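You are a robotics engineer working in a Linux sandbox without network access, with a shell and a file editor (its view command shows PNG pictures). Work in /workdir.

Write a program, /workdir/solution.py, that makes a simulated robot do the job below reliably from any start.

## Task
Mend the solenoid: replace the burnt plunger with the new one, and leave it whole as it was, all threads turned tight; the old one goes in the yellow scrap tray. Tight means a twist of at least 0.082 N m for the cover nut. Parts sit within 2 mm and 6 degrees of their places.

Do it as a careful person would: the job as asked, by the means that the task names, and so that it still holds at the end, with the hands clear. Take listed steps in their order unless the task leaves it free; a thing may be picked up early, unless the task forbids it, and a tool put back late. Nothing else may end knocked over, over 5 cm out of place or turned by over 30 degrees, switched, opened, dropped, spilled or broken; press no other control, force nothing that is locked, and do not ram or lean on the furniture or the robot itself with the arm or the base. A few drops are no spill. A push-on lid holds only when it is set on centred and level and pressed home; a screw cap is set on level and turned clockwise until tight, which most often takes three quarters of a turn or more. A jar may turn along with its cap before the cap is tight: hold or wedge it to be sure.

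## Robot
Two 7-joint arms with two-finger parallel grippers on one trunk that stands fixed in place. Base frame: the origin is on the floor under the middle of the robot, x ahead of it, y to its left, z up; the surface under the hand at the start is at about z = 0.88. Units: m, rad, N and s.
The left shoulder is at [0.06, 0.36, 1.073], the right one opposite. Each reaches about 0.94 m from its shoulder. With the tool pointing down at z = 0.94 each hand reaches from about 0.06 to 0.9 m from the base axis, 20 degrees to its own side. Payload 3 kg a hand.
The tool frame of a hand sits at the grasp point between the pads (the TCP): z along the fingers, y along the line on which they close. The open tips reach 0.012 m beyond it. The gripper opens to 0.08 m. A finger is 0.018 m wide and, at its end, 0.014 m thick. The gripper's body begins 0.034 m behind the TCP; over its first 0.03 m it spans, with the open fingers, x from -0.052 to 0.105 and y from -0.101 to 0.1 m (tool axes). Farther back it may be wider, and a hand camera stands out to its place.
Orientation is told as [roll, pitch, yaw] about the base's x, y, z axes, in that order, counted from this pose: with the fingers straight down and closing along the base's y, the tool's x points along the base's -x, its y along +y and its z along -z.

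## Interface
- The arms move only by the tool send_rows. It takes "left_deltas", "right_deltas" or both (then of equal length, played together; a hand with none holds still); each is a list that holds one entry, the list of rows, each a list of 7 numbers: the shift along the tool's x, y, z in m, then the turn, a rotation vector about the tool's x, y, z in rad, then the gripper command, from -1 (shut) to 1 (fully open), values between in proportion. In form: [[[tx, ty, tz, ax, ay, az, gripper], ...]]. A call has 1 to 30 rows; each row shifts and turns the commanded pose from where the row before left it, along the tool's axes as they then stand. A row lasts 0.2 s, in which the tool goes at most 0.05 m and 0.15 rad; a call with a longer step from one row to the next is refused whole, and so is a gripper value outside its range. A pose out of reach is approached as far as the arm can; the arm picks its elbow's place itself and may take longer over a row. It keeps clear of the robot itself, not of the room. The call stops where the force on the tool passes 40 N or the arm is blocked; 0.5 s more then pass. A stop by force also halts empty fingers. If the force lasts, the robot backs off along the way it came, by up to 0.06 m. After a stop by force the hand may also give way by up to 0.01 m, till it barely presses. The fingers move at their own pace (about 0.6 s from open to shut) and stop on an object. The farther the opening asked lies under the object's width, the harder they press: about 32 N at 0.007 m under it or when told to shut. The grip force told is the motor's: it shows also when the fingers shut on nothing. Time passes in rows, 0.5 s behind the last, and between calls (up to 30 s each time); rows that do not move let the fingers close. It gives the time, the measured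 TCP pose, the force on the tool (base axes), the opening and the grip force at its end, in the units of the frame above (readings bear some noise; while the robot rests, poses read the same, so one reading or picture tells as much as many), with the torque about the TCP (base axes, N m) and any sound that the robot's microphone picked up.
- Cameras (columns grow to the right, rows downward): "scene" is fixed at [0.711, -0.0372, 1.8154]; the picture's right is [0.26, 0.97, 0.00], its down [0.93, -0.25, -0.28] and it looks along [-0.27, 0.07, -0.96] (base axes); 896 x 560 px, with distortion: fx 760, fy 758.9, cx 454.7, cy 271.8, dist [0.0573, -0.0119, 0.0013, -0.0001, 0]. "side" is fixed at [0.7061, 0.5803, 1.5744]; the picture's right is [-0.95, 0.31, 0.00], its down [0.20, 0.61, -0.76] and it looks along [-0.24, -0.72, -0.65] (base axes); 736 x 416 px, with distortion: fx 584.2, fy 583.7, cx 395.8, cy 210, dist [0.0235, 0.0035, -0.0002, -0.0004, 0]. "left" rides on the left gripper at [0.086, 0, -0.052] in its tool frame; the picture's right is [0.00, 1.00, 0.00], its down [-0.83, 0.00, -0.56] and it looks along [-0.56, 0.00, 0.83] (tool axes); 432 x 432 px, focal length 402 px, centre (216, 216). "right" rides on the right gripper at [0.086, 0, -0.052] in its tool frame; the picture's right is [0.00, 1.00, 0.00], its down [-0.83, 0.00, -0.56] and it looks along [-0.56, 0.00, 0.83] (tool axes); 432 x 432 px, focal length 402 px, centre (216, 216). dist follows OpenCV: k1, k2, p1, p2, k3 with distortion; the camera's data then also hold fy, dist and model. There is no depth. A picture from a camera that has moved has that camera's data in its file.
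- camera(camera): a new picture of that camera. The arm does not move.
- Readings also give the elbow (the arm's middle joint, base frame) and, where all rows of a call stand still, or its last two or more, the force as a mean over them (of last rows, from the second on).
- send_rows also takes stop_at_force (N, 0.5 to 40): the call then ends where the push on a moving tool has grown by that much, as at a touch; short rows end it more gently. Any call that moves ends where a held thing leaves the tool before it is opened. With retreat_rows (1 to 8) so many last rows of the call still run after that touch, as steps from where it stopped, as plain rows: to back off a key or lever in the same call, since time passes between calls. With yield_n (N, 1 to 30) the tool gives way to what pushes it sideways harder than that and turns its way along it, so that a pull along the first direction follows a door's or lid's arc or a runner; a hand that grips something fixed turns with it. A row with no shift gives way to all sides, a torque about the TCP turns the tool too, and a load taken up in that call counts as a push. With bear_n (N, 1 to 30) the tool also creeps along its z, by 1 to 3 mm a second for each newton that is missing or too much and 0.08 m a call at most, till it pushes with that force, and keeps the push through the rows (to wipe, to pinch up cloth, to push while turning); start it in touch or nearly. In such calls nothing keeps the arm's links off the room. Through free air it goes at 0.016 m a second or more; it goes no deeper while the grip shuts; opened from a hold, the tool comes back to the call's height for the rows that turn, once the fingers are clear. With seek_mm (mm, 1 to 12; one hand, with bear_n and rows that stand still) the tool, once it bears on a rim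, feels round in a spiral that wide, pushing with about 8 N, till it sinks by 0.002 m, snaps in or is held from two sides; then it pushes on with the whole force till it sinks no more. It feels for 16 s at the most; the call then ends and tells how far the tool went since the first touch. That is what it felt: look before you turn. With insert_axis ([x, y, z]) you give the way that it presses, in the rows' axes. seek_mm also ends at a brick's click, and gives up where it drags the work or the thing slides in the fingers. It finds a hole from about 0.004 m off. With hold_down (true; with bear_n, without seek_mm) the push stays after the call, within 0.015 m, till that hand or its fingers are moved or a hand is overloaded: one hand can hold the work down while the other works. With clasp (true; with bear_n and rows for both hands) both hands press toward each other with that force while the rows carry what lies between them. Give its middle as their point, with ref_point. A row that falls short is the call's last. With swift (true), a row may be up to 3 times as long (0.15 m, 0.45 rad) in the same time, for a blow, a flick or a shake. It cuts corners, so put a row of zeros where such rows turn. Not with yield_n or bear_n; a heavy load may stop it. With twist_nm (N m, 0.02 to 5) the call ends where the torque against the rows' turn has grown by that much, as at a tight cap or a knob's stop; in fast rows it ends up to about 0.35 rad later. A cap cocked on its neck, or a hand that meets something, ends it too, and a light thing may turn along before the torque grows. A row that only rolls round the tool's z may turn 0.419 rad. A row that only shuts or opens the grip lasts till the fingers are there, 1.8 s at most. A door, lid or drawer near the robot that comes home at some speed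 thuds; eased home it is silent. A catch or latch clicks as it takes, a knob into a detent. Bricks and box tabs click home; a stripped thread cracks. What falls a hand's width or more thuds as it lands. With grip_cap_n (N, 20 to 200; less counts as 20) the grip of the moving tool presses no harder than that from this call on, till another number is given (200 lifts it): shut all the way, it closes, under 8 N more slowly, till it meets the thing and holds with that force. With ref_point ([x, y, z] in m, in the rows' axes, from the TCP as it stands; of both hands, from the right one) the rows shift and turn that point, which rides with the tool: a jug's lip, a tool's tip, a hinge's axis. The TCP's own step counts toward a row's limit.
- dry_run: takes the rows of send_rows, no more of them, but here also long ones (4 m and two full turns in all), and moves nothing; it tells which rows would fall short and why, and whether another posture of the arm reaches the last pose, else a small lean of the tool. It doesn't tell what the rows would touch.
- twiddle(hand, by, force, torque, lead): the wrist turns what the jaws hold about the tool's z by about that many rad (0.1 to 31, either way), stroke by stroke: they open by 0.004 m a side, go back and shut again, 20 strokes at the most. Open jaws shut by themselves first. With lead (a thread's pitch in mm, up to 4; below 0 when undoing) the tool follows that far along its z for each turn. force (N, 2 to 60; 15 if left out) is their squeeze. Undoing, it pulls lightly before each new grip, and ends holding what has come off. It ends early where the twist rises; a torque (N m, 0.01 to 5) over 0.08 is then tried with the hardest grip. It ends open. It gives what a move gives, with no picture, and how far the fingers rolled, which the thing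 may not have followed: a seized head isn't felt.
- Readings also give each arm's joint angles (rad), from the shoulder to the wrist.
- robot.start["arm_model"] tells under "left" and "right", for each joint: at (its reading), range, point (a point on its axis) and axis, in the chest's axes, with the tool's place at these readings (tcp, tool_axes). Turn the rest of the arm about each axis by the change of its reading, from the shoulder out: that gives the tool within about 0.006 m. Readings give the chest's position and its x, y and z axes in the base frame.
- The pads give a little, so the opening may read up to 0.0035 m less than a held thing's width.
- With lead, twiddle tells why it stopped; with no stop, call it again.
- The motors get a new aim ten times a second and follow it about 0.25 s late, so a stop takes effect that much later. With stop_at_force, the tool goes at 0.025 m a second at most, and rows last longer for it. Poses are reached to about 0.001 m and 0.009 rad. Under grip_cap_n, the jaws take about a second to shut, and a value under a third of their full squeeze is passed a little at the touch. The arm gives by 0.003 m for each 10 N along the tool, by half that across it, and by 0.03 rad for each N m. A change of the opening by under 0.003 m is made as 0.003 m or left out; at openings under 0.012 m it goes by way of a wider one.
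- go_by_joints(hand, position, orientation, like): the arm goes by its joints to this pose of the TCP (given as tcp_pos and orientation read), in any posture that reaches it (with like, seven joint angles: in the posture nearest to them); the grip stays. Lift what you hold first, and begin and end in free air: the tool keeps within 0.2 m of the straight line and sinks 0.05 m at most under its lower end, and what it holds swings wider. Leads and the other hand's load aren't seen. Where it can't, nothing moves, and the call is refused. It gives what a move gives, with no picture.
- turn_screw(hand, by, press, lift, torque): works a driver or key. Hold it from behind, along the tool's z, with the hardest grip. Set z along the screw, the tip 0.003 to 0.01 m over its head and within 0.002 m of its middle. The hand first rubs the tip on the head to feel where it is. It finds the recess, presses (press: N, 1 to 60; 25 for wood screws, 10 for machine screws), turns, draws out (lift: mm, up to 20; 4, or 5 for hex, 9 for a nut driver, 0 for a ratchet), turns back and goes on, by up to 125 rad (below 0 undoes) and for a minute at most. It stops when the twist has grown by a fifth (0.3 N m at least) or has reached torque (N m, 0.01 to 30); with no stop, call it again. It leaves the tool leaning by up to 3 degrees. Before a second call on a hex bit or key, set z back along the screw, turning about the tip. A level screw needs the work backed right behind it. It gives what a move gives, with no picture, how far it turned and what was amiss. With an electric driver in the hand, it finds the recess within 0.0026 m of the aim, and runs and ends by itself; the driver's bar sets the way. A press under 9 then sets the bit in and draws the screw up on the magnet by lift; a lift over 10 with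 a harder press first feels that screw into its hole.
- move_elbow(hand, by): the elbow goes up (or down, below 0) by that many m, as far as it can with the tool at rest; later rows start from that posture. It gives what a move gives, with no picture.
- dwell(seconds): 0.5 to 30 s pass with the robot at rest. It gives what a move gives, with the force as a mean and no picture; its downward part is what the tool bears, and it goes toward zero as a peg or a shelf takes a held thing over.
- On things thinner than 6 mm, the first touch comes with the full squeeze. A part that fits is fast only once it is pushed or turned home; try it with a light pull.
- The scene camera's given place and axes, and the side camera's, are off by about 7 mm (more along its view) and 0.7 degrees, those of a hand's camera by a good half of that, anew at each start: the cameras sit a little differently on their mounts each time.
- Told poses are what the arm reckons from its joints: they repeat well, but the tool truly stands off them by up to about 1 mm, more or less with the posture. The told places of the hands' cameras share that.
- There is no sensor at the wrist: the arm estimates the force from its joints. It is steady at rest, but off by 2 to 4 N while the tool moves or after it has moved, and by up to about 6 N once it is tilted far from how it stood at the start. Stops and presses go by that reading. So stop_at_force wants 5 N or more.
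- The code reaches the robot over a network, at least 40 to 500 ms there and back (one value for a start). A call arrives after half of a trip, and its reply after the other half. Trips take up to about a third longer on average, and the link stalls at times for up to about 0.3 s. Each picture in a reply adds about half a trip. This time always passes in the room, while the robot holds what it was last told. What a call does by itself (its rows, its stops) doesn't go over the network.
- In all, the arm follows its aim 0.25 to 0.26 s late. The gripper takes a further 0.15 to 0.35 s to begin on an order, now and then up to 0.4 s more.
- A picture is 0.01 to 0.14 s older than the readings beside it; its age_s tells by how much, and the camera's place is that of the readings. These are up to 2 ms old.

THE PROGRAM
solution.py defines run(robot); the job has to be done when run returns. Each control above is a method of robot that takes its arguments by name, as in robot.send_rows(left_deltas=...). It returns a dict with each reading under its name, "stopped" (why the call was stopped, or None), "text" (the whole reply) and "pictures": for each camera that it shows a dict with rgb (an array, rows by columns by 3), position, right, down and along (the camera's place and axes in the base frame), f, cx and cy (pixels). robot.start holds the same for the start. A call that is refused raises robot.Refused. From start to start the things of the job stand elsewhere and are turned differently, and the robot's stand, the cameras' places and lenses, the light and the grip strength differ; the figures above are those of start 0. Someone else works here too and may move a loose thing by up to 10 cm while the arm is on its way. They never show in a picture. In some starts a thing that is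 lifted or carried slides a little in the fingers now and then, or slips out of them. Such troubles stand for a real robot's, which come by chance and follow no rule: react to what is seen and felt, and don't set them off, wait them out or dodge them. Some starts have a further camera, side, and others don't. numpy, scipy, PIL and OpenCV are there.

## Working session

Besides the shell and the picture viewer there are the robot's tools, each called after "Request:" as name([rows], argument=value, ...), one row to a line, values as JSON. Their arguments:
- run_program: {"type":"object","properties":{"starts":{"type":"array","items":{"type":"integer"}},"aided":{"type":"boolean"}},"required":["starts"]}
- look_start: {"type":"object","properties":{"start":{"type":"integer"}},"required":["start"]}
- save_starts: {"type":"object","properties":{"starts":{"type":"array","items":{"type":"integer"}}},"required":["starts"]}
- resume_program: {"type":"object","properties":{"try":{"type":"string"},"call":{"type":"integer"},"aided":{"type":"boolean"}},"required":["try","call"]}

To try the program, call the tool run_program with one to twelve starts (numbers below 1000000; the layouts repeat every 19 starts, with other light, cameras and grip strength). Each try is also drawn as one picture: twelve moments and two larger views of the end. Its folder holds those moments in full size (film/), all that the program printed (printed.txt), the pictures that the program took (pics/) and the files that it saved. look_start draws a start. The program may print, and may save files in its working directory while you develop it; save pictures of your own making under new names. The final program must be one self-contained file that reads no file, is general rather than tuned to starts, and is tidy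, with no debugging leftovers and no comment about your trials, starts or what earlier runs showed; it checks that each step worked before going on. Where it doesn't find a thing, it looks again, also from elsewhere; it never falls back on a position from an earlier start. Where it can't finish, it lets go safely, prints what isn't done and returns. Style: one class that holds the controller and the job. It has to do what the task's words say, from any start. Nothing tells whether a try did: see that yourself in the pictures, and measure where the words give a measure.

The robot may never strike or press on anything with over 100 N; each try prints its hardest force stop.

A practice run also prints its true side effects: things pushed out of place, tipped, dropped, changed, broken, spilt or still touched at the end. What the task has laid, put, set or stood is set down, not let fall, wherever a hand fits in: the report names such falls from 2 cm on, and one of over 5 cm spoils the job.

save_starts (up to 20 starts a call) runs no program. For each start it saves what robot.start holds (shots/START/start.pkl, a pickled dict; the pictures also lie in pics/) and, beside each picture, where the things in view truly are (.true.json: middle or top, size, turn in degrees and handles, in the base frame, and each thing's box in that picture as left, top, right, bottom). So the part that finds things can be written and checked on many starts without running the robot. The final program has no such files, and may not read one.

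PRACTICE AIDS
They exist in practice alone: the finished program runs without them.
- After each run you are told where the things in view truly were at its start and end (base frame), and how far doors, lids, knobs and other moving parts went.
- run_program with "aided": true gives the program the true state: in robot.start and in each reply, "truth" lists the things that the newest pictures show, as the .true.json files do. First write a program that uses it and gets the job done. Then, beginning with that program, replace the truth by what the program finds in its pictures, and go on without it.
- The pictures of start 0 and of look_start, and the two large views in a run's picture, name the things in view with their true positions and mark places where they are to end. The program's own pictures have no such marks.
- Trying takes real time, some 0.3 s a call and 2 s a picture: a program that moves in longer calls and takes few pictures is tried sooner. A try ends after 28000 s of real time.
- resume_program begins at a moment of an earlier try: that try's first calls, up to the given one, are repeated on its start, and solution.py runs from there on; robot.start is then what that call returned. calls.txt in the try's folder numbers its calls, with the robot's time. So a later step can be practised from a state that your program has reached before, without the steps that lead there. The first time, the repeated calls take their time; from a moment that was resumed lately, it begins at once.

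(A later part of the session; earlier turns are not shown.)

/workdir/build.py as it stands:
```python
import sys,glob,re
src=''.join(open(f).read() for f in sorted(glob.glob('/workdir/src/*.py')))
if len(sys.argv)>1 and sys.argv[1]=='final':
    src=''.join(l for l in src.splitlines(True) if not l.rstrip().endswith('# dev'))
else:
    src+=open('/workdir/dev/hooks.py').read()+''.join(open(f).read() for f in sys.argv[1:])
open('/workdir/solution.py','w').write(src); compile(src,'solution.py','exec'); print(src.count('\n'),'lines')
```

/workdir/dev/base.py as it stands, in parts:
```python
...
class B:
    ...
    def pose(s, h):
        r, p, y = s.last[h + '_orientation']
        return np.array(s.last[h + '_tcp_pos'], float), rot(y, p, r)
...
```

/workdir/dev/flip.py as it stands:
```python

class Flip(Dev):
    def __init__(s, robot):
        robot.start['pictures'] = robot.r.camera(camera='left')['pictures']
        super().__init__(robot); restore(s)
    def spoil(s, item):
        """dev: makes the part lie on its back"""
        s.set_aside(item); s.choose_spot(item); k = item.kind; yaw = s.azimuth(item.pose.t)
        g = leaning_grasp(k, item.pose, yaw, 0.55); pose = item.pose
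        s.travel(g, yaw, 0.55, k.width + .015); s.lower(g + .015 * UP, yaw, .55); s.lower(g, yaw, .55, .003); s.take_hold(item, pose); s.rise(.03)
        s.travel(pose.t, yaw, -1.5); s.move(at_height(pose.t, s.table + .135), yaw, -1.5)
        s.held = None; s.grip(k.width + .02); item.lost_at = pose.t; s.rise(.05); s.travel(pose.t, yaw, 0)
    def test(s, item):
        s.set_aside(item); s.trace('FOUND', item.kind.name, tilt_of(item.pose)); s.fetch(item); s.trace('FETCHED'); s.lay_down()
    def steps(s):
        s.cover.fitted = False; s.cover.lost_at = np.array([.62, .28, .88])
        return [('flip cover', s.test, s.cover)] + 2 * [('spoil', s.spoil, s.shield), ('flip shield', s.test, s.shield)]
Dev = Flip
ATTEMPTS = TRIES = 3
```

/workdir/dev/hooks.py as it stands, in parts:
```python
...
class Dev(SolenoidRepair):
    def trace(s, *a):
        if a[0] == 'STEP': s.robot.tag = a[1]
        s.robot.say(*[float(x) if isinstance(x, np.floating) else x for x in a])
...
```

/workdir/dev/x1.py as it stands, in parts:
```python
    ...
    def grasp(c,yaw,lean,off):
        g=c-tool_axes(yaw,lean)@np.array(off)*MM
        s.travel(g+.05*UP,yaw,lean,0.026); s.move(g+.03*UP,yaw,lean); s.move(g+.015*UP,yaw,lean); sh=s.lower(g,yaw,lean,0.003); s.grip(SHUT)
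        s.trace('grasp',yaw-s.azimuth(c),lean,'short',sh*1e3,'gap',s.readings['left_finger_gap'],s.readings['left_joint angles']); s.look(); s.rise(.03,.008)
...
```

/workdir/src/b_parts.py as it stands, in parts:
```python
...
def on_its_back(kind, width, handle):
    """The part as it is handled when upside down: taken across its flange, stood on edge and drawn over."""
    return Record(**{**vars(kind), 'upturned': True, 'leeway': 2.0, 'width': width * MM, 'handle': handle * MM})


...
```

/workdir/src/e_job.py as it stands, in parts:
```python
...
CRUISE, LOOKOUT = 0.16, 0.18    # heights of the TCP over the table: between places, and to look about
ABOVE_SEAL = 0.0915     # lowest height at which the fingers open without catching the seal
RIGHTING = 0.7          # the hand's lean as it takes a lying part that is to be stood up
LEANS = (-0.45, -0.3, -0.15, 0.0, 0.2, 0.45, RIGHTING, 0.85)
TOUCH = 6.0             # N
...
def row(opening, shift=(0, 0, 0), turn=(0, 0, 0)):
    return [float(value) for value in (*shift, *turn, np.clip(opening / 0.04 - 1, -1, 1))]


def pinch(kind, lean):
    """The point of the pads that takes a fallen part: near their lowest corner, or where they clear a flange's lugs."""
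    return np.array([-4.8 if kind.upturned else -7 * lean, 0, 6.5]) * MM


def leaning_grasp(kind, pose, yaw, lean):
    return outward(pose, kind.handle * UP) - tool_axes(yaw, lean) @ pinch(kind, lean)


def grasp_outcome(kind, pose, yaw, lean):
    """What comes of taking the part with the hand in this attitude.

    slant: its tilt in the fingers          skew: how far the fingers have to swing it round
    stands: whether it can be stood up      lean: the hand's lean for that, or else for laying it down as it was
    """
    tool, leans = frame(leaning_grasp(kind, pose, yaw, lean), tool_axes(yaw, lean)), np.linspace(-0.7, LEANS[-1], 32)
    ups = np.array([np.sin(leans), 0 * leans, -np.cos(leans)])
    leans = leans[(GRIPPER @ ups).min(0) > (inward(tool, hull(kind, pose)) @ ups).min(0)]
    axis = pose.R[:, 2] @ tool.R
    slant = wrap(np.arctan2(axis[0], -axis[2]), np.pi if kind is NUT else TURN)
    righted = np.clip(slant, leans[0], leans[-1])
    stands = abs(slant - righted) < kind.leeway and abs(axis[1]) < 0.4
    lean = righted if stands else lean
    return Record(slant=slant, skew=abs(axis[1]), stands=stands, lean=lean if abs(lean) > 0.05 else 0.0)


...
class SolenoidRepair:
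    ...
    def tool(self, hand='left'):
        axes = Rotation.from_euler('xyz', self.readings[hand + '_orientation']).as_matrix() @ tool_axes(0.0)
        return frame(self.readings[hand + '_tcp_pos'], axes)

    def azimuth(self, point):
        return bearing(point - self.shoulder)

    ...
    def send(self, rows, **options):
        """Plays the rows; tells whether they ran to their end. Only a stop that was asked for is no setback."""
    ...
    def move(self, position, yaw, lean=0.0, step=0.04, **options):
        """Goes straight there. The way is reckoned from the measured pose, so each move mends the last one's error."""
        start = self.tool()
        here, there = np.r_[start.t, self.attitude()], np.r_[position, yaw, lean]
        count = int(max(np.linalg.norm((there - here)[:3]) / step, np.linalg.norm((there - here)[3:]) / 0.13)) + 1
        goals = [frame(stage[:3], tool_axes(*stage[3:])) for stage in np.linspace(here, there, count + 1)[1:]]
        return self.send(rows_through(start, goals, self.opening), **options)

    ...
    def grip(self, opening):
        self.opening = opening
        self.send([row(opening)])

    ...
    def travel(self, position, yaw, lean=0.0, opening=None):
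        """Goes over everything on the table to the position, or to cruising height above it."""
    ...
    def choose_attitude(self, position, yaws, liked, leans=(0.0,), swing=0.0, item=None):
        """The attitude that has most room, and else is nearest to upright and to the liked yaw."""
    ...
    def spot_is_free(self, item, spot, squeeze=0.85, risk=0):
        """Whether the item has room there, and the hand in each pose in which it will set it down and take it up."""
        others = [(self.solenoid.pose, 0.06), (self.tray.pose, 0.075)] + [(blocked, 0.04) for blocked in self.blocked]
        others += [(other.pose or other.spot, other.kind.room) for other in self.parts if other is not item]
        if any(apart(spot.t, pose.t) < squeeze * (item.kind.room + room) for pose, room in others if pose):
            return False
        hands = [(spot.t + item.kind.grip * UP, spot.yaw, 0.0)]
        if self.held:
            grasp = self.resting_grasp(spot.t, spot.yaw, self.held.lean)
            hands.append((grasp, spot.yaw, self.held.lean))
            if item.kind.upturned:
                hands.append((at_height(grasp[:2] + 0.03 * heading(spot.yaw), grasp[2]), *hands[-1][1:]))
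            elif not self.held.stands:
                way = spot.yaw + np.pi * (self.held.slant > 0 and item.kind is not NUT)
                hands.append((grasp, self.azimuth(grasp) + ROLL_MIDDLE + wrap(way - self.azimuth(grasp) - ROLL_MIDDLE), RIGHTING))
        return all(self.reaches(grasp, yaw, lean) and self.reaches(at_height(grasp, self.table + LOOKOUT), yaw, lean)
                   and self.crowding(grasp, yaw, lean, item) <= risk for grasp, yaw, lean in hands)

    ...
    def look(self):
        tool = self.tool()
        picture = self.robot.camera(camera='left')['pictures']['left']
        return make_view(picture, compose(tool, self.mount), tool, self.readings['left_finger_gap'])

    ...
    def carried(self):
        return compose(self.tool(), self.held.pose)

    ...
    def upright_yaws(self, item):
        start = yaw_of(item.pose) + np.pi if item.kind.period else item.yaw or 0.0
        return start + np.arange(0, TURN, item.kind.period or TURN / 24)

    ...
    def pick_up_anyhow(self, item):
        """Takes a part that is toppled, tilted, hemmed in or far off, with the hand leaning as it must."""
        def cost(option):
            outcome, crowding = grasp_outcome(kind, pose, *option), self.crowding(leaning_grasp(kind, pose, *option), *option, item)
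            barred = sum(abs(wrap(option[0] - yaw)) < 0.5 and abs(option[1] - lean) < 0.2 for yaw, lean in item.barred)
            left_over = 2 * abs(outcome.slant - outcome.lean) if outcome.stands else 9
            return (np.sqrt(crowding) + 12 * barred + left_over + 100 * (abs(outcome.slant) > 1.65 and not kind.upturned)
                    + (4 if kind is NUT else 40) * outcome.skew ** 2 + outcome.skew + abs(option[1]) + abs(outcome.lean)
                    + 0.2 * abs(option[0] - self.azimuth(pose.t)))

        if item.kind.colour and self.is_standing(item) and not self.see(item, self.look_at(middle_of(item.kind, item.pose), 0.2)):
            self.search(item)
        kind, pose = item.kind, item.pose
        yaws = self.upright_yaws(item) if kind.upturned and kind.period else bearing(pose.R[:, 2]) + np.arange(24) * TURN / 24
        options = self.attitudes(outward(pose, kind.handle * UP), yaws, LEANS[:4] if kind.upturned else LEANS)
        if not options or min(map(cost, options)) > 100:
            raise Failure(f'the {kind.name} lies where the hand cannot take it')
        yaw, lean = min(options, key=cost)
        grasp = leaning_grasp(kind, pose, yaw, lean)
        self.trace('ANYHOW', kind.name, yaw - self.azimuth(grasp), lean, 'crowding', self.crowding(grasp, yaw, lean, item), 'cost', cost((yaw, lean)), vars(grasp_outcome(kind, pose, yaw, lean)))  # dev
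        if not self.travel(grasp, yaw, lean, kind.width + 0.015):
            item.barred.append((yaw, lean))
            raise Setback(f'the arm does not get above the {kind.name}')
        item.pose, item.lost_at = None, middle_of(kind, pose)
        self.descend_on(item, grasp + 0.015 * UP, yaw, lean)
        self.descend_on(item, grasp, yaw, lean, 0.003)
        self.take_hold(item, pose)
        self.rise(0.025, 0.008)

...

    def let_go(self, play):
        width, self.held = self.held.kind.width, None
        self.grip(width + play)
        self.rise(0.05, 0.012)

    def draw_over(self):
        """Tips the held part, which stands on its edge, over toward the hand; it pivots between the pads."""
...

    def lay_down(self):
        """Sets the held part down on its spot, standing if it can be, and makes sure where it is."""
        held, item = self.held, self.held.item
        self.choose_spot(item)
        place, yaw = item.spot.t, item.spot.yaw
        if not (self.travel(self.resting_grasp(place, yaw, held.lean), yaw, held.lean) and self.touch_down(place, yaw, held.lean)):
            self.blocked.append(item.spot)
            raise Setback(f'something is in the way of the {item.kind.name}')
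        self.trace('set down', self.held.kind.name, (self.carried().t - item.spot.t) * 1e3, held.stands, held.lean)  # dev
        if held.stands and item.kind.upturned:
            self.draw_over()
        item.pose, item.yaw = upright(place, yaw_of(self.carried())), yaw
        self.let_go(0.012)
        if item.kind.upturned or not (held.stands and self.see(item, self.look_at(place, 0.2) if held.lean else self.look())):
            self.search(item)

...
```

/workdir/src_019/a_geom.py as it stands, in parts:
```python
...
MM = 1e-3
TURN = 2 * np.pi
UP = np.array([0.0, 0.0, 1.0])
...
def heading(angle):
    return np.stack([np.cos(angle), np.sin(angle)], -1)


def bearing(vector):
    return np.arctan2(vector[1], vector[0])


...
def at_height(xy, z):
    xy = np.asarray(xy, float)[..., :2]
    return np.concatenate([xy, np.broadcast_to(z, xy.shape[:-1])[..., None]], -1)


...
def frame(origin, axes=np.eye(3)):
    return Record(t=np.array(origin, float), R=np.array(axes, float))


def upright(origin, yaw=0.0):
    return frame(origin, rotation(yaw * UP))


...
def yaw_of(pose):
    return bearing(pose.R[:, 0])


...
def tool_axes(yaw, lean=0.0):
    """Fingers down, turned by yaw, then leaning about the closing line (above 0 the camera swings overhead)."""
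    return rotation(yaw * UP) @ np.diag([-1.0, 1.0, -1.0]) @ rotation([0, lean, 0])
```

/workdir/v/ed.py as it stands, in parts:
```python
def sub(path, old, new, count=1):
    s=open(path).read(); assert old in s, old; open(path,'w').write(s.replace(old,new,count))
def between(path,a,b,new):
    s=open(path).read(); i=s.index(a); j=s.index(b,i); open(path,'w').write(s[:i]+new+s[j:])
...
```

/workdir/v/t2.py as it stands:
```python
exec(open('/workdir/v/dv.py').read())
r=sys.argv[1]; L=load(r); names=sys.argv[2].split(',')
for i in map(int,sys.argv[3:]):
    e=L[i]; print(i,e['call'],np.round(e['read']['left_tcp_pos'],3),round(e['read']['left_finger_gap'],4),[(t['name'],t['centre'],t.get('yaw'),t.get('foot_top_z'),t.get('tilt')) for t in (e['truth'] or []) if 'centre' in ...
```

View /workdir/my/m.png

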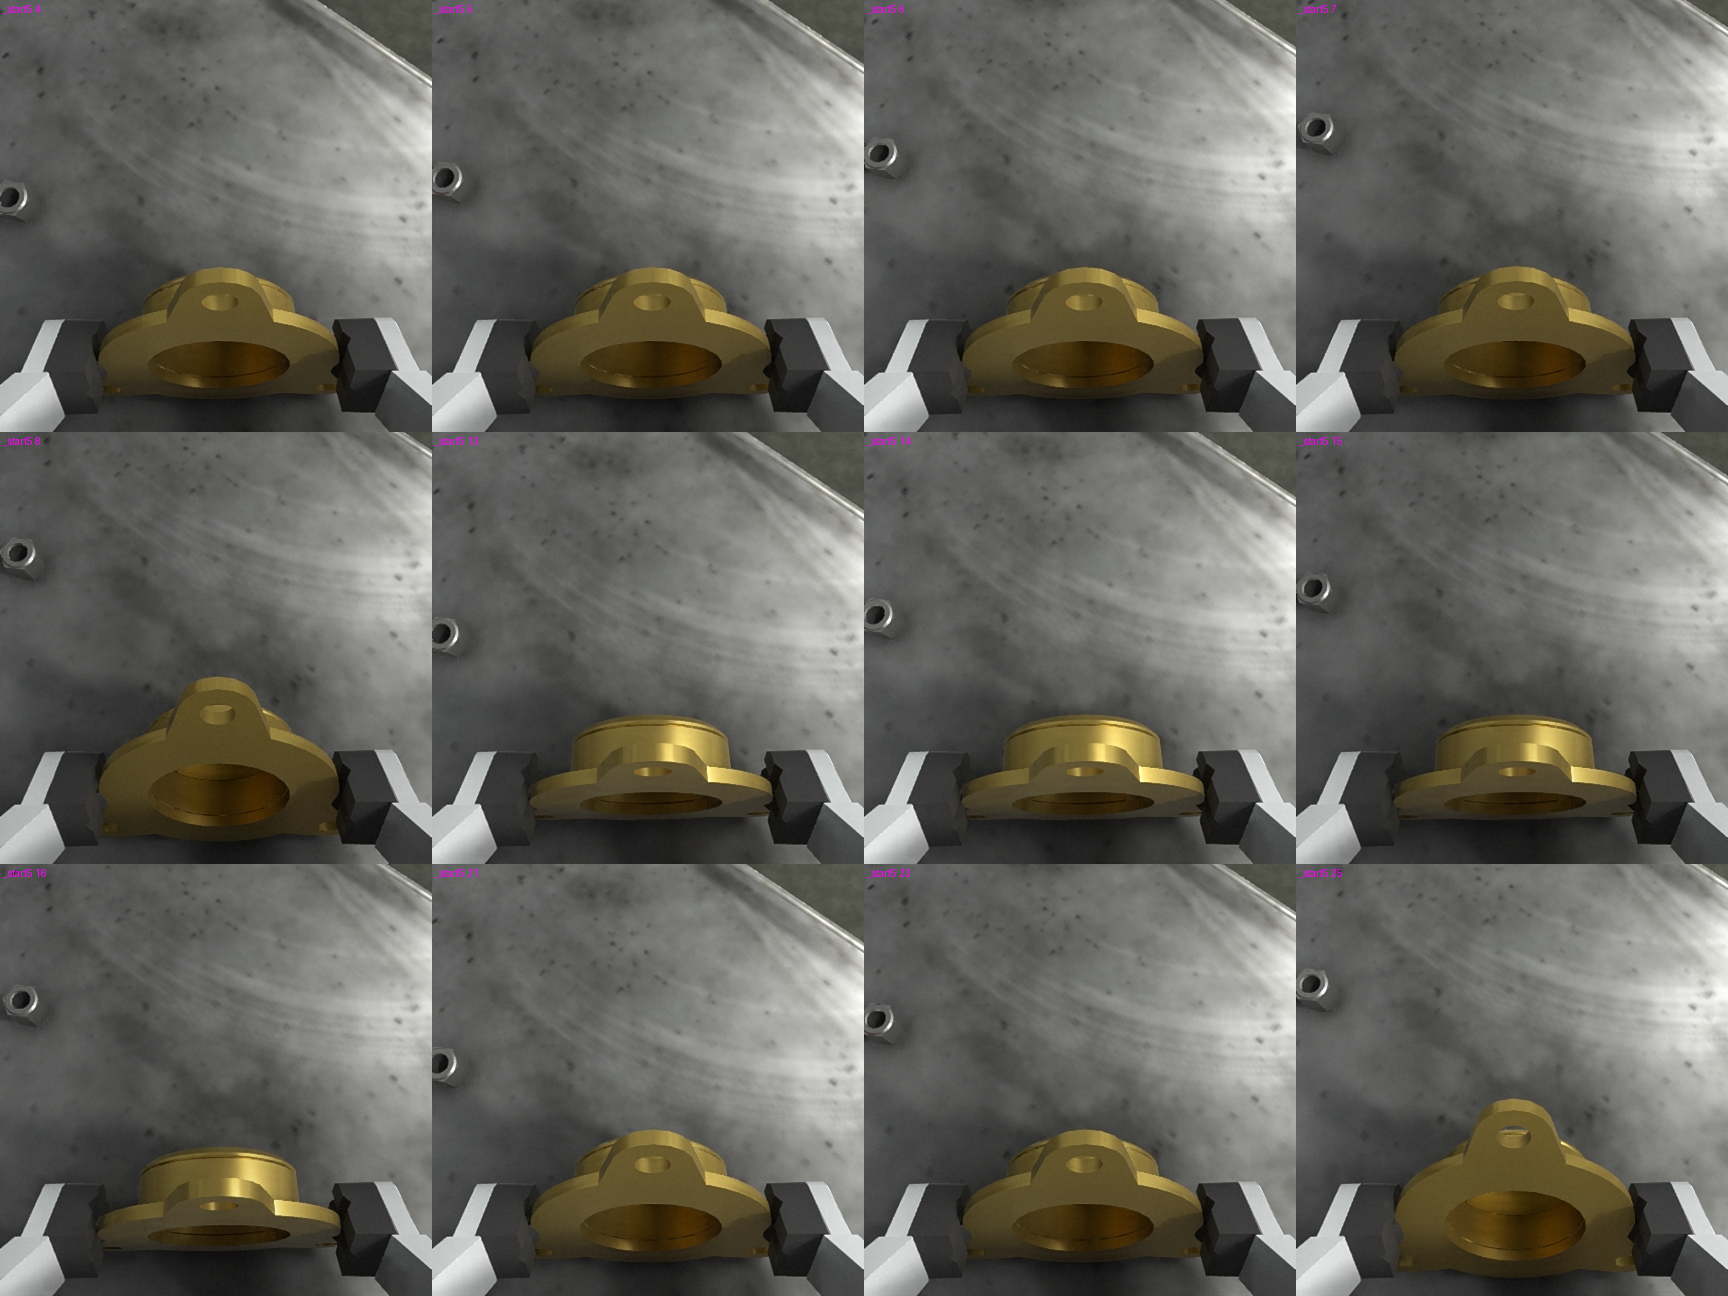

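```bash
cd /workdir; cat v/ed.py; cat > /tmp/e1.py <<'EOF'
exec(open('v/ed.py').read())
sub(J, '''    """The point of the pads that takes a fallen part: near their lowest corner, or where they clear a flange's lugs."""
    return np.array([-4.8 if kind.upturned else -7 * lean, 0, 6.5]) * MM''',
 '''    """The point of the pads that takes a fallen part: near their lowest corner, and clear of a flange's lugs."""
    return np.array([4.8 if kind.upturned else -7 * lean, 0, 6.5]) * MM''')
sub(J, '''    tool, leans = frame(leaning_grasp(kind, pose, yaw, lean), tool_axes(yaw, lean)), np.linspace(-0.7, LEANS[-1], 32)
''', '''    tool = frame(leaning_grasp(kind, pose, yaw, lean), tool_axes(yaw, lean))
    leans = np.arange(-0.7, (OVERTURNING if kind.upturned else LEANS[-1]) + 0.01, 0.05)
''')
sub(J, '''LEANS = (''', '''OVERTURNING = 1.45      # its greatest lean, as it stands a part that was upside down on its edge
LEANS = (''')
between(J, "    def let_go(self, play):", "    def lay_down(self):", '''    def let_go(self, play):
        width, self.held = self.held.kind.width, None
        self.grip(width + play)
        self.send(5 * [row(self.opening, (0, 0, -WITHDRAWAL / 5))])

''')
sub(J, '''        if held.stands and item.kind.upturned:
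            self.draw_over()
''', '')
sub(J, '''            hands.append((grasp, spot.yaw, self.held.lean))
            if item.kind.upturned:
                hands.append((at_height(grasp[:2] + 0.03 * heading(spot.yaw), grasp[2]), *hands[-1][1:]))
            elif not self.held.stands:
''', '''            along = tool_axes(spot.yaw, self.held.lean)[:, 2]
            hands += [(grasp - back * along, spot.yaw, self.held.lean) for back in (0.0, WITHDRAWAL)]
            if not self.held.stands:
''')
sub(J, "ABOVE_SEAL = ", "WITHDRAWAL = 0.05       # how far the fingers draw back from what they have let go\nABOVE_SEAL = ")
sub(J, "yaws = self.upright_yaws(item) if kind.upturned and kind.period else bearing(pose.R[:, 2]) + np.arange(24) * TURN / 24",
 "yaws = bearing(pose.R[:, 2]) + np.arange(24) * TURN / 24\n        if kind.upturned and kind.period:\n            yaws = self.upright_yaws(item) + np.pi")
sub(B, "taken across its flange, stood on edge and drawn over.", "taken across its flange and stood on edge, so that it tips over.")
EOF
python /tmp/e1.py; sed -n '/def let_go/,/def on_solenoid/p' src/e_job.py; python build.py dev/state.py dev/flip.py; python v/lint.py | cut -c1-200
```

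```text
def sub(path, old, new, count=1):
    s=open(path).read(); assert old in s, old; open(path,'w').write(s.replace(old,new,count))
def between(path,a,b,new):
    s=open(path).read(); i=s.index(a); j=s.index(b,i); open(path,'w').write(s[:i]+new+s[j:])
A,B,C,D,J=['/workdir/src/'+n+'.py' for n in ('a_geom','b_parts','c_vision','d_find','e_job')]
    def let_go(self, play):
        width, self.held = self.held.kind.width, None
        self.grip(width + play)
        self.send(5 * [row(self.opening, (0, 0, -WITHDRAWAL / 5))])

    def lay_down(self):
        """Sets the held part down on its spot, standing if it can be, and makes sure where it is."""
        held, item = self.held, self.held.item
        self.choose_spot(item)
        place, yaw = item.spot.t, item.spot.yaw
        if not (self.travel(self.resting_grasp(place, yaw, held.lean), yaw, held.lean) and self.touch_down(place, yaw, held.lean)):
            self.blocked.append(item.spot)
            raise Setback(f'something is in the way of the {item.kind.name}')
        self.trace('set down', self.held.kind.name, (self.carried().t - item.spot.t) * 1e3, held.stands, held.lean)  # dev
        item.pose, item.yaw = upright(place, yaw_of(self.carried())), yaw
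        self.let_go(0.012)
        if item.kind.upturned or not (held.stands and self.see(item, self.look_at(place, 0.2) if held.lean else self.look())):
            self.search(item)

    # ------------------------------------------------------------ at the solenoid

    def on_solenoid(self, height, stud=None):
1737 lines
undefined set()
no attr set()
unused ['__getattr__']
long lines 22
```

Request:
resume_program(try="019_start5", call=219, aided=true)

```text
start 5: the program ran to its end; ended at 721 s after 84 calls; force stops 0; side effects: none; picture: runs/022_start5/film.png
truly, at the start (base frame, m): solenoid body middle [0.655, 0.128, 0.927], turned -63.0 degrees; new plunger middle [0.524, 0.142, 0.911], turned 175.0 degrees; cover seal middle [0.656, 0.129, 0.954], turned -63.0 degrees; solenoid cover middle [0.657, 0.129, 0.966], turned -63.0 degrees; cover nut middle [0.685, 0.143, 0.965], turned -63.0 degrees; cover nut middle [0.618, 0.147, 0.965], turned -63.0 degrees; cover nut middle [0.648, 0.087, 0.965], turned -63.0 degrees; yellow scrap tray top [0.603, -0.13, 0.884], turned -83.0 degrees; vice jaw middle [0.86, -0.228, 0.958], slid to 0.03 (shut 0.0, open 0.09); yellow scrap tray middle [0.603, -0.13, 0.894], turned -83.0 degrees; shaft nut middle [0.815, 0.33, 1.026], turned -70.0 degrees; ribbed pulley middle [0.815, 0.33, 1.017], turned -70.0 degrees; vice handle middle [0.86, -0.316, 0.942], turned to 2160.0 degrees (shut 0.0, open 6480.0); pulley-up alternator middle [0.815, 0.33, 0.956], turned -70.0 degrees; regulator screw middle [0.801, 0.526, 1.009], turned -90.0 degrees; fitted regulator middle [0.791, 0.55, 1.022], turned -90.0 degrees
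truly, at the end (base frame, m): solenoid body middle [0.656, 0.128, 0.927], turned -59.0 degrees; new plunger middle [0.524, 0.142, 0.911], turned 175.0 degrees; arc shield middle [0.651, 0.125, 0.951], turned -57.0 degrees; cover seal middle [0.657, 0.128, 0.954], turned -59.0 degrees; solenoid cover middle [0.692, 0.558, 0.889], turned -140.0 degrees; cover nut middle [0.624, 0.336, 0.885], turned -152.0 degrees; cover nut middle [0.66, 0.384, 0.885], turned 94.0 degrees; cover nut middle [0.588, 0.384, 0.885], turned 153.0 degrees; burnt plunger middle [0.652, 0.125, 0.931], turned -58.0 degrees; yellow scrap tray top [0.603, -0.13, 0.884], turned -83.0 degrees
truly, parts that move: vice jaw slides from 0 (shut) to 90 (open) mm: 30 at the start, 30 to 30 on the way, 30 at the end; vice handle turns from 0 (shut) to 6480 (open) degrees: 2160 at the start, 2160 to 2160 on the way, 2160 at the end; upper right drawer slides from 0 (shut) to 320 (open) mm: 0 at the start, 0 to 0 on the way, 0 at the end; upper middle drawer slides from 0 (shut) to 320 (open) mm: 0 at the start, 0 to 0 on the way, 0 at the end
Giving up: the cover cannot be stood up within reach. Not done: flip cover; spoil; flip shield; spoil; flip shield.
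```

```bash
cd /workdir; cut -c1-230 runs/022_start5/trace.txt; python v/t2.py 022_start5 "solenoid cover" $(seq 3 20) | cut -c1-150
```

```text
 543 c0 p-1 STEP flip cover
 543 c0 p-1 SEARCH cover
 560 c14 p3 examine [0.62 0.28 0.88] [622.81 282.67 888.97] 3.1324 0.9532 True
 560 c14 p3 FOUND cover 3.1324
 560 c14 p3 ANYHOW cover -1.1429 -0.3 crowding 0 cost 5.031 {'slant': np.float64(2.84503884400194), 'skew': np.float64(0.008534609370555042), 'stands': np.True_, 'lean': np.float64(1.2000000000000017)}
 594 c24 p3 set down cover [ 2.34 -7.77 45.96] True 1.2
 596 c26 p3 SEARCH cover
 609 c35 p7 examine [0.55 0.55 0.88] [554.85 558.05 888.59] 3.1347 0.9065 True
 609 c35 p7 ANYHOW cover -1.6082 0.0 crowding 129 cost 16.8047 {'slant': np.float64(3.1352584803600596), 'skew': np.float64(0.002679663014875759), 'stands': np.True_, 'lean': np.float64(1.1500000000000017)}
 642 c44 p7 set down cover [-3.55 -6.78 42.45] True 1.15
 645 c46 p7 SEARCH cover
 662 c58 p11 examine [0.66 0.49 0.88] [662.96 493.1  888.7 ] 3.1302 0.8304 True
 662 c58 p11 ANYHOW cover -0.1113 -0.45 crowding 0 cost 4.6771 {'slant': np.float64(2.6944585457716492), 'skew': np.float64(0.010990263303096829), 'stands': np.True_, 'lean': np.float64(1.2000000000000017)}
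 694 c68 p11 set down cover [-3.65 -7.76 44.9 ] True 1.2
 697 c70 p11 SEARCH cover
 713 c81 p15 examine [0.7  0.55 0.88] [696.95 552.44 889.2 ] 3.1415 0.8918 True
 713 c81 p15 FAIL the cover cannot be stood up within reach
3 14 [0.6  0.25 1.  ] 0.0039 [('solenoid cover', [0.624, 0.276, 0.889], 16.0, [0.88, 0.898], 180)]
4 29 [0.55 0.46 1.08] 0.0736 [('solenoid cover', [0.557, 0.551, 0.889], 19.0, [0.88, 0.898], 180)]
5 31 [0.53 0.58 1.06] 0.0736 [('solenoid cover', [0.557, 0.551, 0.889], 19.0, [0.88, 0.898], 180)]
6 33 [0.52 0.55 1.06] 0.0736 [('solenoid cover', [0.557, 0.551, 0.889], 19.0, [0.88, 0.898], 180)]
7 35 [0.55 0.52 1.06] 0.0736 [('solenoid cover', [0.557, 0.551, 0.889], 19.0, [0.88, 0.898], 180)]
8 49 [0.64 0.48 1.08] 0.0736 [('solenoid cover', [0.659, 0.486, 0.889], -24.0, [0.88, 0.898], 180)]
9 51 [0.65 0.53 1.06] 0.0736 [('solenoid cover', [0.659, 0.486, 0.889], -24.0, [0.88, 0.898], 180)]
10 54 [0.63 0.49 1.  ] 0.0736 [('solenoid cover', [0.659, 0.486, 0.889], -24.0, [0.88, 0.898], 180)]
11 58 [0.66 0.46 1.  ] 0.0736 [('solenoid cover', [0.659, 0.486, 0.889], -24.0, [0.88, 0.898], 180)]
12 73 [0.64 0.48 1.08] 0.0743 [('solenoid cover', [0.692, 0.558, 0.889], -140.0, [0.88, 0.898], 180)]
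13 75 [0.68 0.58 1.06] 0.0743 [('solenoid cover', [0.692, 0.558, 0.889], -140.0, [0.88, 0.898], 180)]
14 78 [0.67 0.55 1.  ] 0.0743 [('solenoid cover', [0.692, 0.558, 0.889], -140.0, [0.88, 0.898], 180)]
15 81 [0.69 0.52 1.06] 0.0743 [('solenoid cover', [0.692, 0.558, 0.889], -140.0, [0.88, 0.898], 180)]Traceback (most recent call last):
  File "/workdir/v/t2.py", line 4, in <module>
    e=L[i]; print(i,e['call'],np.round(e['read']['left_tcp_pos'],3),round(e['read']['left_finger_gap'],4),[(t['name'],t['centre'],t.get('yaw'),t.get('foot_top_z'),t.get('tilt')) for t in (e['truth'] or []) if 'centre' in t and any(n in t['name'] for n in names)])
      ~^^^
IndexError: list index out of range
```

```bash
cd /workdir; cat > /tmp/e1.py <<'EOF'
exec(open('v/ed.py').read())
sub(J, "OVERTURNING = 1.45      # its greatest lean, as it stands a part that was upside down on its edge", "OVERTURNING = 1.2       # its greatest lean, as it stands a part that was upside down on its edge")
sub(J, '''        item.pose, item.yaw = upright(place, yaw_of(self.carried())), yaw
''', '''        if item.kind.upturned:
            # Drawn toward the hand with its edge pressed on the table, the part tips between the pads.
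            self.move(self.tool().t + at_height(np.sign(held.lean) * 0.022 * heading(yaw), -0.005), yaw, held.lean, 0.003)
            self.trace('drawn', self.readings['left_contact_force']); self.look()  # dev
        item.pose, item.yaw = upright(place, yaw_of(self.carried())), yaw
''')
sub(J, "for back in (0.0, WITHDRAWAL)]", "for back in (0.0, WITHDRAWAL + 0.02)]")
EOF
python /tmp/e1.py; python build.py dev/state.py dev/flip.py; python v/lint.py | cut -c1-200
```

```text
1741 lines
undefined set()
no attr set()
unused ['__getattr__']
long lines 22
```

Request:
resume_program(try="019_start5", call=219, aided=true)

```text
start 5: the program ran to its end; ended at 778 s after 124 calls; force stops 0; side effects: none; picture: runs/023_start5/film.png
truly, at the start (base frame, m): solenoid body middle [0.655, 0.128, 0.927], turned -63.0 degrees; new plunger middle [0.524, 0.142, 0.911], turned 175.0 degrees; cover seal middle [0.656, 0.129, 0.954], turned -63.0 degrees; solenoid cover middle [0.657, 0.129, 0.966], turned -63.0 degrees; cover nut middle [0.685, 0.143, 0.965], turned -63.0 degrees; cover nut middle [0.618, 0.147, 0.965], turned -63.0 degrees; cover nut middle [0.648, 0.087, 0.965], turned -63.0 degrees; yellow scrap tray top [0.603, -0.13, 0.884], turned -83.0 degrees; vice jaw middle [0.86, -0.228, 0.958], slid to 0.03 (shut 0.0, open 0.09); yellow scrap tray middle [0.603, -0.13, 0.894], turned -83.0 degrees; shaft nut middle [0.815, 0.33, 1.026], turned -70.0 degrees; ribbed pulley middle [0.815, 0.33, 1.017], turned -70.0 degrees; vice handle middle [0.86, -0.316, 0.942], turned to 2160.0 degrees (shut 0.0, open 6480.0); pulley-up alternator middle [0.815, 0.33, 0.956], turned -70.0 degrees; regulator screw middle [0.801, 0.526, 1.009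], turned -90.0 degrees; fitted regulator middle [0.791, 0.55, 1.022], turned -90.0 degrees
truly, at the end (base frame, m): solenoid body middle [0.656, 0.128, 0.927], turned -59.0 degrees; new plunger middle [0.524, 0.142, 0.911], turned 175.0 degrees; arc shield middle [0.624, 0.252, 0.89], turned -125.0 degrees; cover seal middle [0.658, 0.128, 0.954], turned -59.0 degrees; solenoid cover middle [0.571, 0.463, 0.889], turned 136.0 degrees; cover nut middle [0.624, 0.336, 0.885], turned -152.0 degrees; cover nut middle [0.66, 0.384, 0.885], turned 94.0 degrees; cover nut middle [0.589, 0.375, 0.886], turned -166.0 degrees; burnt plunger middle [0.652, 0.125, 0.931], turned -58.0 degrees; yellow scrap tray top [0.603, -0.13, 0.884], turned -83.0 degrees
truly, parts that move: vice jaw slides from 0 (shut) to 90 (open) mm: 30 at the start, 30 to 30 on the way, 30 at the end; vice handle turns from 0 (shut) to 6480 (open) degrees: 2160 at the start, 2160 to 2160 on the way, 2160 at the end; upper right drawer slides from 0 (shut) to 320 (open) mm: 0 at the start, 0 to 0 on the way, 0 at the end; upper middle drawer slides from 0 (shut) to 320 (open) mm: 0 at the start, 0 to 0 on the way, 0 at the end
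Trying again: the fingers missed the arc shield.
Trying again: the fingers missed the arc shield.
Trying again: the fingers missed the arc shield.
Giving up: it went wrong at every try. Not done: spoil; flip shield; spoil; flip shield.
```

```bash
cd /workdir; cut -c1-230 runs/023_start5/trace.txt; python v/t2.py 023_start5 "solenoid cover,arc shield" $(seq 3 24) 2>/dev/null | cut -c1-200; cat v/t2.py
```

```text
 543 c0 p-1 STEP flip cover
 543 c0 p-1 SEARCH cover
 560 c14 p3 examine [0.62 0.28 0.88] [622.94 282.58 888.7 ] 3.1308 0.9522 True
 560 c14 p3 FOUND cover 3.1308
 560 c14 p3 ANYHOW cover -1.1481 -0.3 crowding 0 cost 5.039 {'slant': np.float64(2.8509754691364364), 'skew': np.float64(0.005417012116301275), 'stands': np.True_, 'lean': np.float64(1.2000000000000017)}
 593 c24 p3 set down cover [ 2.71 -9.35 45.79] True 1.2
 595 c25 p3 drawn [-0.2, 1.5, 10.6]
 598 c28 p4 SEARCH cover
 612 c38 p8 examine [0.56 0.48 0.88] [557.65 475.37 888.59] 3.1316 0.8767 True
 612 c38 p8 ANYHOW cover 1.4699 -0.3 crowding 0 cost 5.0894 {'slant': np.float64(2.8402211545632436), 'skew': np.float64(0.009943975396612832), 'stands': np.True_, 'lean': np.float64(1.2000000000000017)}
 644 c48 p8 set down cover [ 2.35 -8.99 46.39] True 1.2
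 646 c49 p8 drawn [-2.7, -2.0, 10.5]
 649 c52 p9 SEARCH cover
 668 c66 p13 examine [0.58 0.43 0.88] [584.29 424.85 888.9 ] 0.0069 0.8308 True
 678 c69 p14 see cover 0.9954 [-0.28 -0.33 -0.1 ]
 682 c71 p15 see cover 0.9791 [ 0.17  0.29 -0.28]
 687 c75 p16 held cover by far view [-0.65  0.   17.88] close [-0.14  0.06 18.02] 0.9907 0.0432
 688 c76 p16 FETCHED
 699 c80 p16 set down cover [ 0.52  0.6  -0.42] True 0.0
 702 c83 p17 see cover 0.9798 [ 0.38  0.48 -0.55]
 702 c83 p17 STEP spoil
 706 c86 p18 see solenoid 0.9685 [ 0.59 -0.73  0.41]
 709 c89 p19 see solenoid 0.9679 [-0.42  0.19 -0.36]
 713 c91 p19 take out arc shield 0.5529
 728 c97 p19 set down arc shield [-0.04 -0.06  0.05] True 0.0
 730 c100 p20 see arc shield 1.0 [ 0.35 -0.05 -0.39]
 744 c106 p20 SETBACK the fingers missed the arc shield
 758 c113 p20 SETBACK the fingers missed the arc shield
 772 c120 p20 SETBACK the fingers missed the arc shield
 772 c120 p20 FAIL it went wrong at every try
3 14 [0.6  0.25 1.  ] 0.0039 [('arc shield', [0.651, 0.125, 0.951], -57.0, [0.941, 0.96], 0), ('solenoid cover', [0.624, 0.276, 0.889], 16.0, [0.88, 0.898], 180)]
4 26 [0.59 0.43 0.92] 0.0616 [('arc shield', [0.651, 0.125, 0.951], -57.0, [0.941, 0.96], 0), ('solenoid cover', [0.582, 0.448, 0.92], 16.0, [0.879, 0.96], 79)]
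5 31 [0.55 0.46 1.08] 0.0736 [('arc shield', [0.651, 0.125, 0.951], -57.0, [0.941, 0.96], 0), ('solenoid cover', [0.565, 0.472, 0.889], 68.0, [0.88, 0.898], 180)]
6 33 [0.54 0.51 1.06] 0.0736 [('arc shield', [0.651, 0.125, 0.951], -57.0, [0.941, 0.96], 0), ('solenoid cover', [0.565, 0.472, 0.889], 68.0, [0.88, 0.898], 180)]
7 35 [0.52 0.47 1.06] 0.0736 [('arc shield', [0.651, 0.125, 0.951], -57.0, [0.941, 0.96], 0), ('solenoid cover', [0.565, 0.472, 0.889], 68.0, [0.88, 0.898], 180)]
8 38 [0.55 0.44 1.  ] 0.0736 [('arc shield', [0.651, 0.125, 0.951], -57.0, [0.941, 0.96], 0), ('solenoid cover', [0.565, 0.472, 0.889], 68.0, [0.88, 0.898], 180)]
9 50 [0.59 0.43 0.92] 0.0614 [('arc shield', [0.651, 0.125, 0.951], -57.0, [0.941, 0.96], 0), ('solenoid cover', [0.576, 0.443, 0.931], 173.0, [0.875, 0.986], 76)]
10 55 [0.56 0.46 1.08] 0.0743 [('arc shield', [0.651, 0.125, 0.951], -57.0, [0.941, 0.96], 0), ('solenoid cover', [0.578, 0.42, 0.889], 131.0, [0.88, 0.898], 0)]
11 58 [0.57 0.46 1.  ] 0.0743 [('arc shield', [0.651, 0.125, 0.951], -57.0, [0.941, 0.96], 0), ('solenoid cover', [0.578, 0.42, 0.889], 131.0, [0.88, 0.898], 0)]
12 62 [0.55 0.42 1.  ] 0.0743 [('arc shield', [0.651, 0.125, 0.951], -57.0, [0.941, 0.96], 0), ('solenoid cover', [0.578, 0.42, 0.889], 131.0, [0.88, 0.898], 0)]
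13 66 [0.57 0.39 1.  ] 0.0743 [('arc shield', [0.651, 0.125, 0.951], -57.0, [0.941, 0.96], 0), ('solenoid cover', [0.578, 0.42, 0.889], 131.0, [0.88, 0.898], 0)]
14 69 [0.58 0.42 1.04] 0.0552 [('arc shield', [0.651, 0.125, 0.951], -57.0, [0.941, 0.96], 0), ('solenoid cover', [0.578, 0.42, 0.889], 131.0, [0.88, 0.898], 0)]
15 71 [0.58 0.42 0.94] 0.0552 [('arc shield', [0.651, 0.125, 0.951], -57.0, [0.941, 0.96], 0), ('solenoid cover', [0.578, 0.42, 0.889], 131.0, [0.88, 0.898], 0)]
16 75 [0.58 0.42 0.9 ] 0.0432 [('arc shield', [0.651, 0.125, 0.951], -57.0, [0.941, 0.96], 0), ('solenoid cover', [0.578, 0.42, 0.889], 131.0, [0.88, 0.898], 0)]
17 83 [0.58 0.47 0.95] 0.0552 [('arc shield', [0.651, 0.125, 0.951], -57.0, [0.941, 0.96], 0), ('solenoid cover', [0.571, 0.463, 0.889], 136.0, [0.88, 0.898], 0)]
18 86 [0.65 0.12 1.04] 0.0253 [('arc shield', [0.651, 0.125, 0.951], -57.0, [0.941, 0.96], 0), ('solenoid cover', [0.571, 0.463, 0.889], 136.0, [0.88, 0.898], 0)]
19 89 [0.65 0.12 1.01] 0.0253 [('arc shield', [0.651, 0.125, 0.951], -57.0, [0.941, 0.96], 0), ('solenoid cover', [0.571, 0.463, 0.889], 136.0, [0.88, 0.898], 0)]
20 100 [0.62 0.25 0.96] 0.0297 [('arc shield', [0.624, 0.252, 0.89], -125.0, [0.88, 0.899], 0), ('solenoid cover', [0.571, 0.463, 0.889], 136.0, [0.88, 0.898], 0)]
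exec(open('/workdir/v/dv.py').read())
r=sys.argv[1]; L=load(r); names=sys.argv[2].split(',')
for i in map(int,sys.argv[3:]):
    e=L[i]; print(i,e['call'],np.round(e['read']['left_tcp_pos'],3),round(e['read']['left_finger_gap'],4),[(t['name'],t['centre'],t.get('yaw'),t.get('foot_top_z'),t.get('tilt')) for t in (e['truth'] or []) if 'centre' in t and any(n in t['name'] for n in names)])
```

```bash
cd /workdir; sed -n 100,110p runs/023_start5/calls.txt | cut -c1-250; ls runs/023_start5/film; head -5 runs/023_start5/calls.txt | cut -c1-200; wc -l runs/023_start5/calls.txt; tail -26 runs/023_start5/calls.txt | cut -c1-200
```

```text
100 213.0 s camera
101 214.6 s send_rows
102 216.2 s send_rows
103 216.2 s camera
104 217.1 s send_rows
105 219.3 s send_rows
106 219.3 s camera
107 220.4 s send_rows
108 222.2 s send_rows
109 224.7 s send_rows
110 227.1 s send_rows
00_542s.png
01_575s.png
02_575s.png
03_606s.png
04_641s.png
05_641s.png
06_678s.png
07_678s.png
08_714s.png
09_755s.png
10_755s.png
11_778s.png
1 3.6 s send_rows
2 5.0 s send_rows
3 5.0 s camera
4 6.7 s send_rows
5 9.4 s send_rows
343 runs/023_start5/calls.txt
318 728.8 s send_rows
319 730.4 s send_rows
320 730.5 s camera
321 732.1 s send_rows
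322 735.2 s send_rows
323 740.5 s send_rows
324 741.7 s send_rows
325 742.8 s send_rows
326 744.0 s send_rows
327 745.5 s send_rows
328 748.2 s send_rows
329 749.5 s send_rows
330 754.7 s send_rows
331 755.8 s send_rows
332 756.9 s send_rows
333 758.1 s send_rows
334 759.3 s send_rows
335 762.0 s send_rows
336 763.3 s send_rows
337 768.5 s send_rows
338 769.6 s send_rows
339 770.7 s send_rows
340 771.8 s send_rows
341 772.8 s send_rows
342 775.6 s send_rows
343 778.2 s send_rows
```

View /workdir/runs/023_start5/film/09_755s.png

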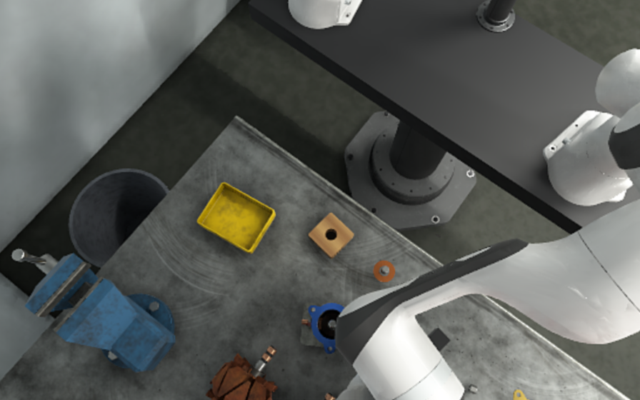

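```bash
cd /workdir; cat > /tmp/e1.py <<'EOF'
exec(open('v/ed.py').read())
sub(J, "np.sign(held.lean) * 0.022 * heading(yaw), -0.005)", "np.sign(held.lean) * DRAG * heading(yaw), -0.006)")
sub(J, "WITHDRAWAL + 0.02)]", "WITHDRAWAL + DRAG)]")
sub(J, "ABOVE_SEAL = ", "DRAG = 0.036            # how far they drag a part that is to tip over\nABOVE_SEAL = ")
F='/workdir/dev/flip.py'
sub(F, "yaw = s.azimuth(item.pose.t)\n", "yaw = s.choose_attitude(item.pose.t + .02 * UP, np.arange(24) * TURN / 24, s.azimuth(item.pose.t), (.55,), item=item)[0]\n")
sub(F, "s.travel(pose.t, yaw, -1.5); s.move(at_height(pose.t, s.table + .135), yaw, -1.5)", "at = np.array([.60, .27, .88]); yaw = s.azimuth(at); s.travel(at, yaw, -1.5); s.move(at_height(at, s.table + .135), yaw, -1.5); pose = frame(at)")
sub(F, "s.held = None; s.grip", "s.held = None; item.pose = None; s.grip")
EOF
python /tmp/e1.py; python build.py dev/state.py dev/flip.py; python v/lint.py | cut -c1-200
```

```text
1742 lines
undefined set()
no attr set()
unused ['__getattr__']
long lines 24
```

Request:
resume_program(try="019_start5", call=219, aided=true)

```text
start 5: the program ran to its end; ended at 743 s after 108 calls; force stops 2, the hardest at 40 N; side effects: none; picture: runs/024_start5/film.png
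truly, at the start (base frame, m): solenoid body middle [0.655, 0.128, 0.927], turned -63.0 degrees; new plunger middle [0.524, 0.142, 0.911], turned 175.0 degrees; cover seal middle [0.656, 0.129, 0.954], turned -63.0 degrees; solenoid cover middle [0.657, 0.129, 0.966], turned -63.0 degrees; cover nut middle [0.685, 0.143, 0.965], turned -63.0 degrees; cover nut middle [0.618, 0.147, 0.965], turned -63.0 degrees; cover nut middle [0.648, 0.087, 0.965], turned -63.0 degrees; yellow scrap tray top [0.603, -0.13, 0.884], turned -83.0 degrees; vice jaw middle [0.86, -0.228, 0.958], slid to 0.03 (shut 0.0, open 0.09); yellow scrap tray middle [0.603, -0.13, 0.894], turned -83.0 degrees; shaft nut middle [0.815, 0.33, 1.026], turned -70.0 degrees; ribbed pulley middle [0.815, 0.33, 1.017], turned -70.0 degrees; vice handle middle [0.86, -0.316, 0.942], turned to 2160.0 degrees (shut 0.0, open 6480.0); pulley-up alternator middle [0.815, 0.33, 0.956], turned -70.0 degrees; regulator screw middle [0.801, 0.526, 1.009], turned -90.0 degrees; fitted regulator middle [0.791, 0.55, 1.022], turned -90.0 degrees
truly, at the end (base frame, m): solenoid body middle [0.656, 0.128, 0.927], turned -59.0 degrees; new plunger middle [0.524, 0.142, 0.911], turned 175.0 degrees; arc shield middle [0.683, 0.312, 0.89], turned -33.0 degrees; cover seal middle [0.657, 0.128, 0.954], turned -59.0 degrees; solenoid cover middle [0.63, 0.248, 0.889], turned -126.0 degrees; cover nut middle [0.624, 0.336, 0.885], turned -152.0 degrees; cover nut middle [0.66, 0.384, 0.885], turned 94.0 degrees; cover nut middle [0.586, 0.384, 0.885], turned 152.0 degrees; burnt plunger middle [0.652, 0.125, 0.931], turned -58.0 degrees; yellow scrap tray top [0.603, -0.13, 0.884], turned -83.0 degrees
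truly, parts that move: vice jaw slides from 0 (shut) to 90 (open) mm: 30 at the start, 30 to 30 on the way, 30 at the end; vice handle turns from 0 (shut) to 6480 (open) degrees: 2160 at the start, 2160 to 2160 on the way, 2160 at the end; upper right drawer slides from 0 (shut) to 320 (open) mm: 0 at the start, 0 to 0 on the way, 0 at the end; upper middle drawer slides from 0 (shut) to 320 (open) mm: 0 at the start, 0 to 0 on the way, 0 at the end
Trying again: stopped in row 14 (left hand): the force on the tool passed its limit at 40 N (the readings are from after the stop); the commanded pose is now the measured one.
Trying again: stopped in row 14 (left hand): the force on the tool passed its limit at 40 N (the readings are from after the stop); the commanded pose is now the measured one.
Trying again: the fingers missed the arc shield.
Giving up: it went wrong at every try. Not done: spoil; flip shield; spoil; flip shield.
```

```bash
cd /workdir; cut -c1-200 runs/024_start5/trace.txt; python v/t2.py 024_start5 "solenoid cover,arc shield" 4 5 9 10 2>/dev/null | cut -c1-200
```

```text
 543 c0 p-1 STEP flip cover
 543 c0 p-1 SEARCH cover
 560 c14 p3 examine [0.62 0.28 0.88] [622.77 283.1  889.17] 3.1286 0.9521 True
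 560 c14 p3 FOUND cover 3.1286
 560 c14 p3 ANYHOW cover -1.1434 -0.3 crowding 0 cost 5.026 {'slant': np.float64(2.838688443529181), 'skew': np.float64(0.012689071292651078), 'stands': np.True_, 'lean': np.float64(1.2000000000000017
 592 c24 p3 set down cover [ 2.24 -8.52 46.49] True 1.2
 595 c25 p3 drawn [-0.8, 0.6, 7.3]
 598 c28 p4 SEARCH cover
 617 c42 p8 examine [0.6  0.41 0.88] [599.3  408.47 895.4 ] 0.236 0.9506 True
 617 c42 p8 ANYHOW cover 0.6596 0.0 crowding 0 cost 0.3685 {'slant': np.float64(-0.2359863594681797), 'skew': np.float64(2.148520330777355e-17), 'stands': np.True_, 'lean': np.float64(-0.2359863594681
 648 c52 p8 set down cover [ 0.42  0.24 -0.75] True -0.241
 656 c58 p9 see cover 0.9602 [0.59 0.22 0.61]
 661 c61 p10 see cover 1.0 [-0.24 -0.35 -0.25]
 666 c63 p11 see cover 0.9695 [ 0.06  0.27 -0.74]
 670 c67 p12 held cover by far view [-0.18  0.   17.67] close [ 0.09  0.05 17.71] 0.9533 0.0432
 672 c68 p12 FETCHED
 683 c72 p12 set down cover [ 0.23  0.58 -0.5 ] True 0.0
 686 c75 p13 see cover 0.9898 [ 0.03  0.45 -0.2 ]
 686 c75 p13 STEP spoil
 690 c78 p14 see solenoid 0.9685 [ 0.43 -0.63 -0.08]
 693 c81 p15 see solenoid 0.9676 [-0.08  0.12 -0.03]
 696 c83 p15 take out arc shield 0.9099
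 711 c89 p15 set down arc shield [ 0.13 -0.03 -0.31] True 0.0
 714 c92 p16 see arc shield 1.0 [-0.06  0.21 -0.92]
 722 c95 p16 STOP stopped in row 14 (left hand): the force on the tool passed its limit at 40 N (the readings are from after the stop); the commande
 722 c95 p16 SETBACK stopped in row 14 (left hand): the force on the tool passed its limit at 40 N (the readings are from after the stop); the commanded pose is now the measured one
 728 c98 p16 STOP stopped in row 14 (left hand): the force on the tool passed its limit at 40 N (the readings are from after the stop); the commande
 728 c98 p16 SETBACK stopped in row 14 (left hand): the force on the tool passed its limit at 40 N (the readings are from after the stop); the commanded pose is now the measured one
 737 c104 p16 SETBACK the fingers missed the arc shield
 737 c104 p16 FAIL it went wrong at every try
4 26 [0.59 0.42 0.92] 0.0616 [('arc shield', [0.651, 0.125, 0.951], -57.0, [0.941, 0.96], 0), ('solenoid cover', [0.585, 0.436, 0.919], 16.0, [0.88, 0.958], 67)]
5 31 [0.55 0.46 1.08] 0.0736 [('arc shield', [0.651, 0.125, 0.951], -57.0, [0.941, 0.96], 0), ('solenoid cover', [0.598, 0.416, 0.895], 5.0, [0.873, 0.916], 13)]
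9 58 [0.6  0.26 0.99] 0.0552 [('arc shield', [0.651, 0.125, 0.951], -57.0, [0.941, 0.96], 0), ('solenoid cover', [0.629, 0.247, 0.889], -134.0, [0.88, 0.898], 0)]
10 61 [0.62 0.25 1.04] 0.0552 [('arc shield', [0.651, 0.125, 0.951], -57.0, [0.941, 0.96], 0), ('solenoid cover', [0.629, 0.247, 0.889], -134.0, [0.88, 0.898], 0)]
```

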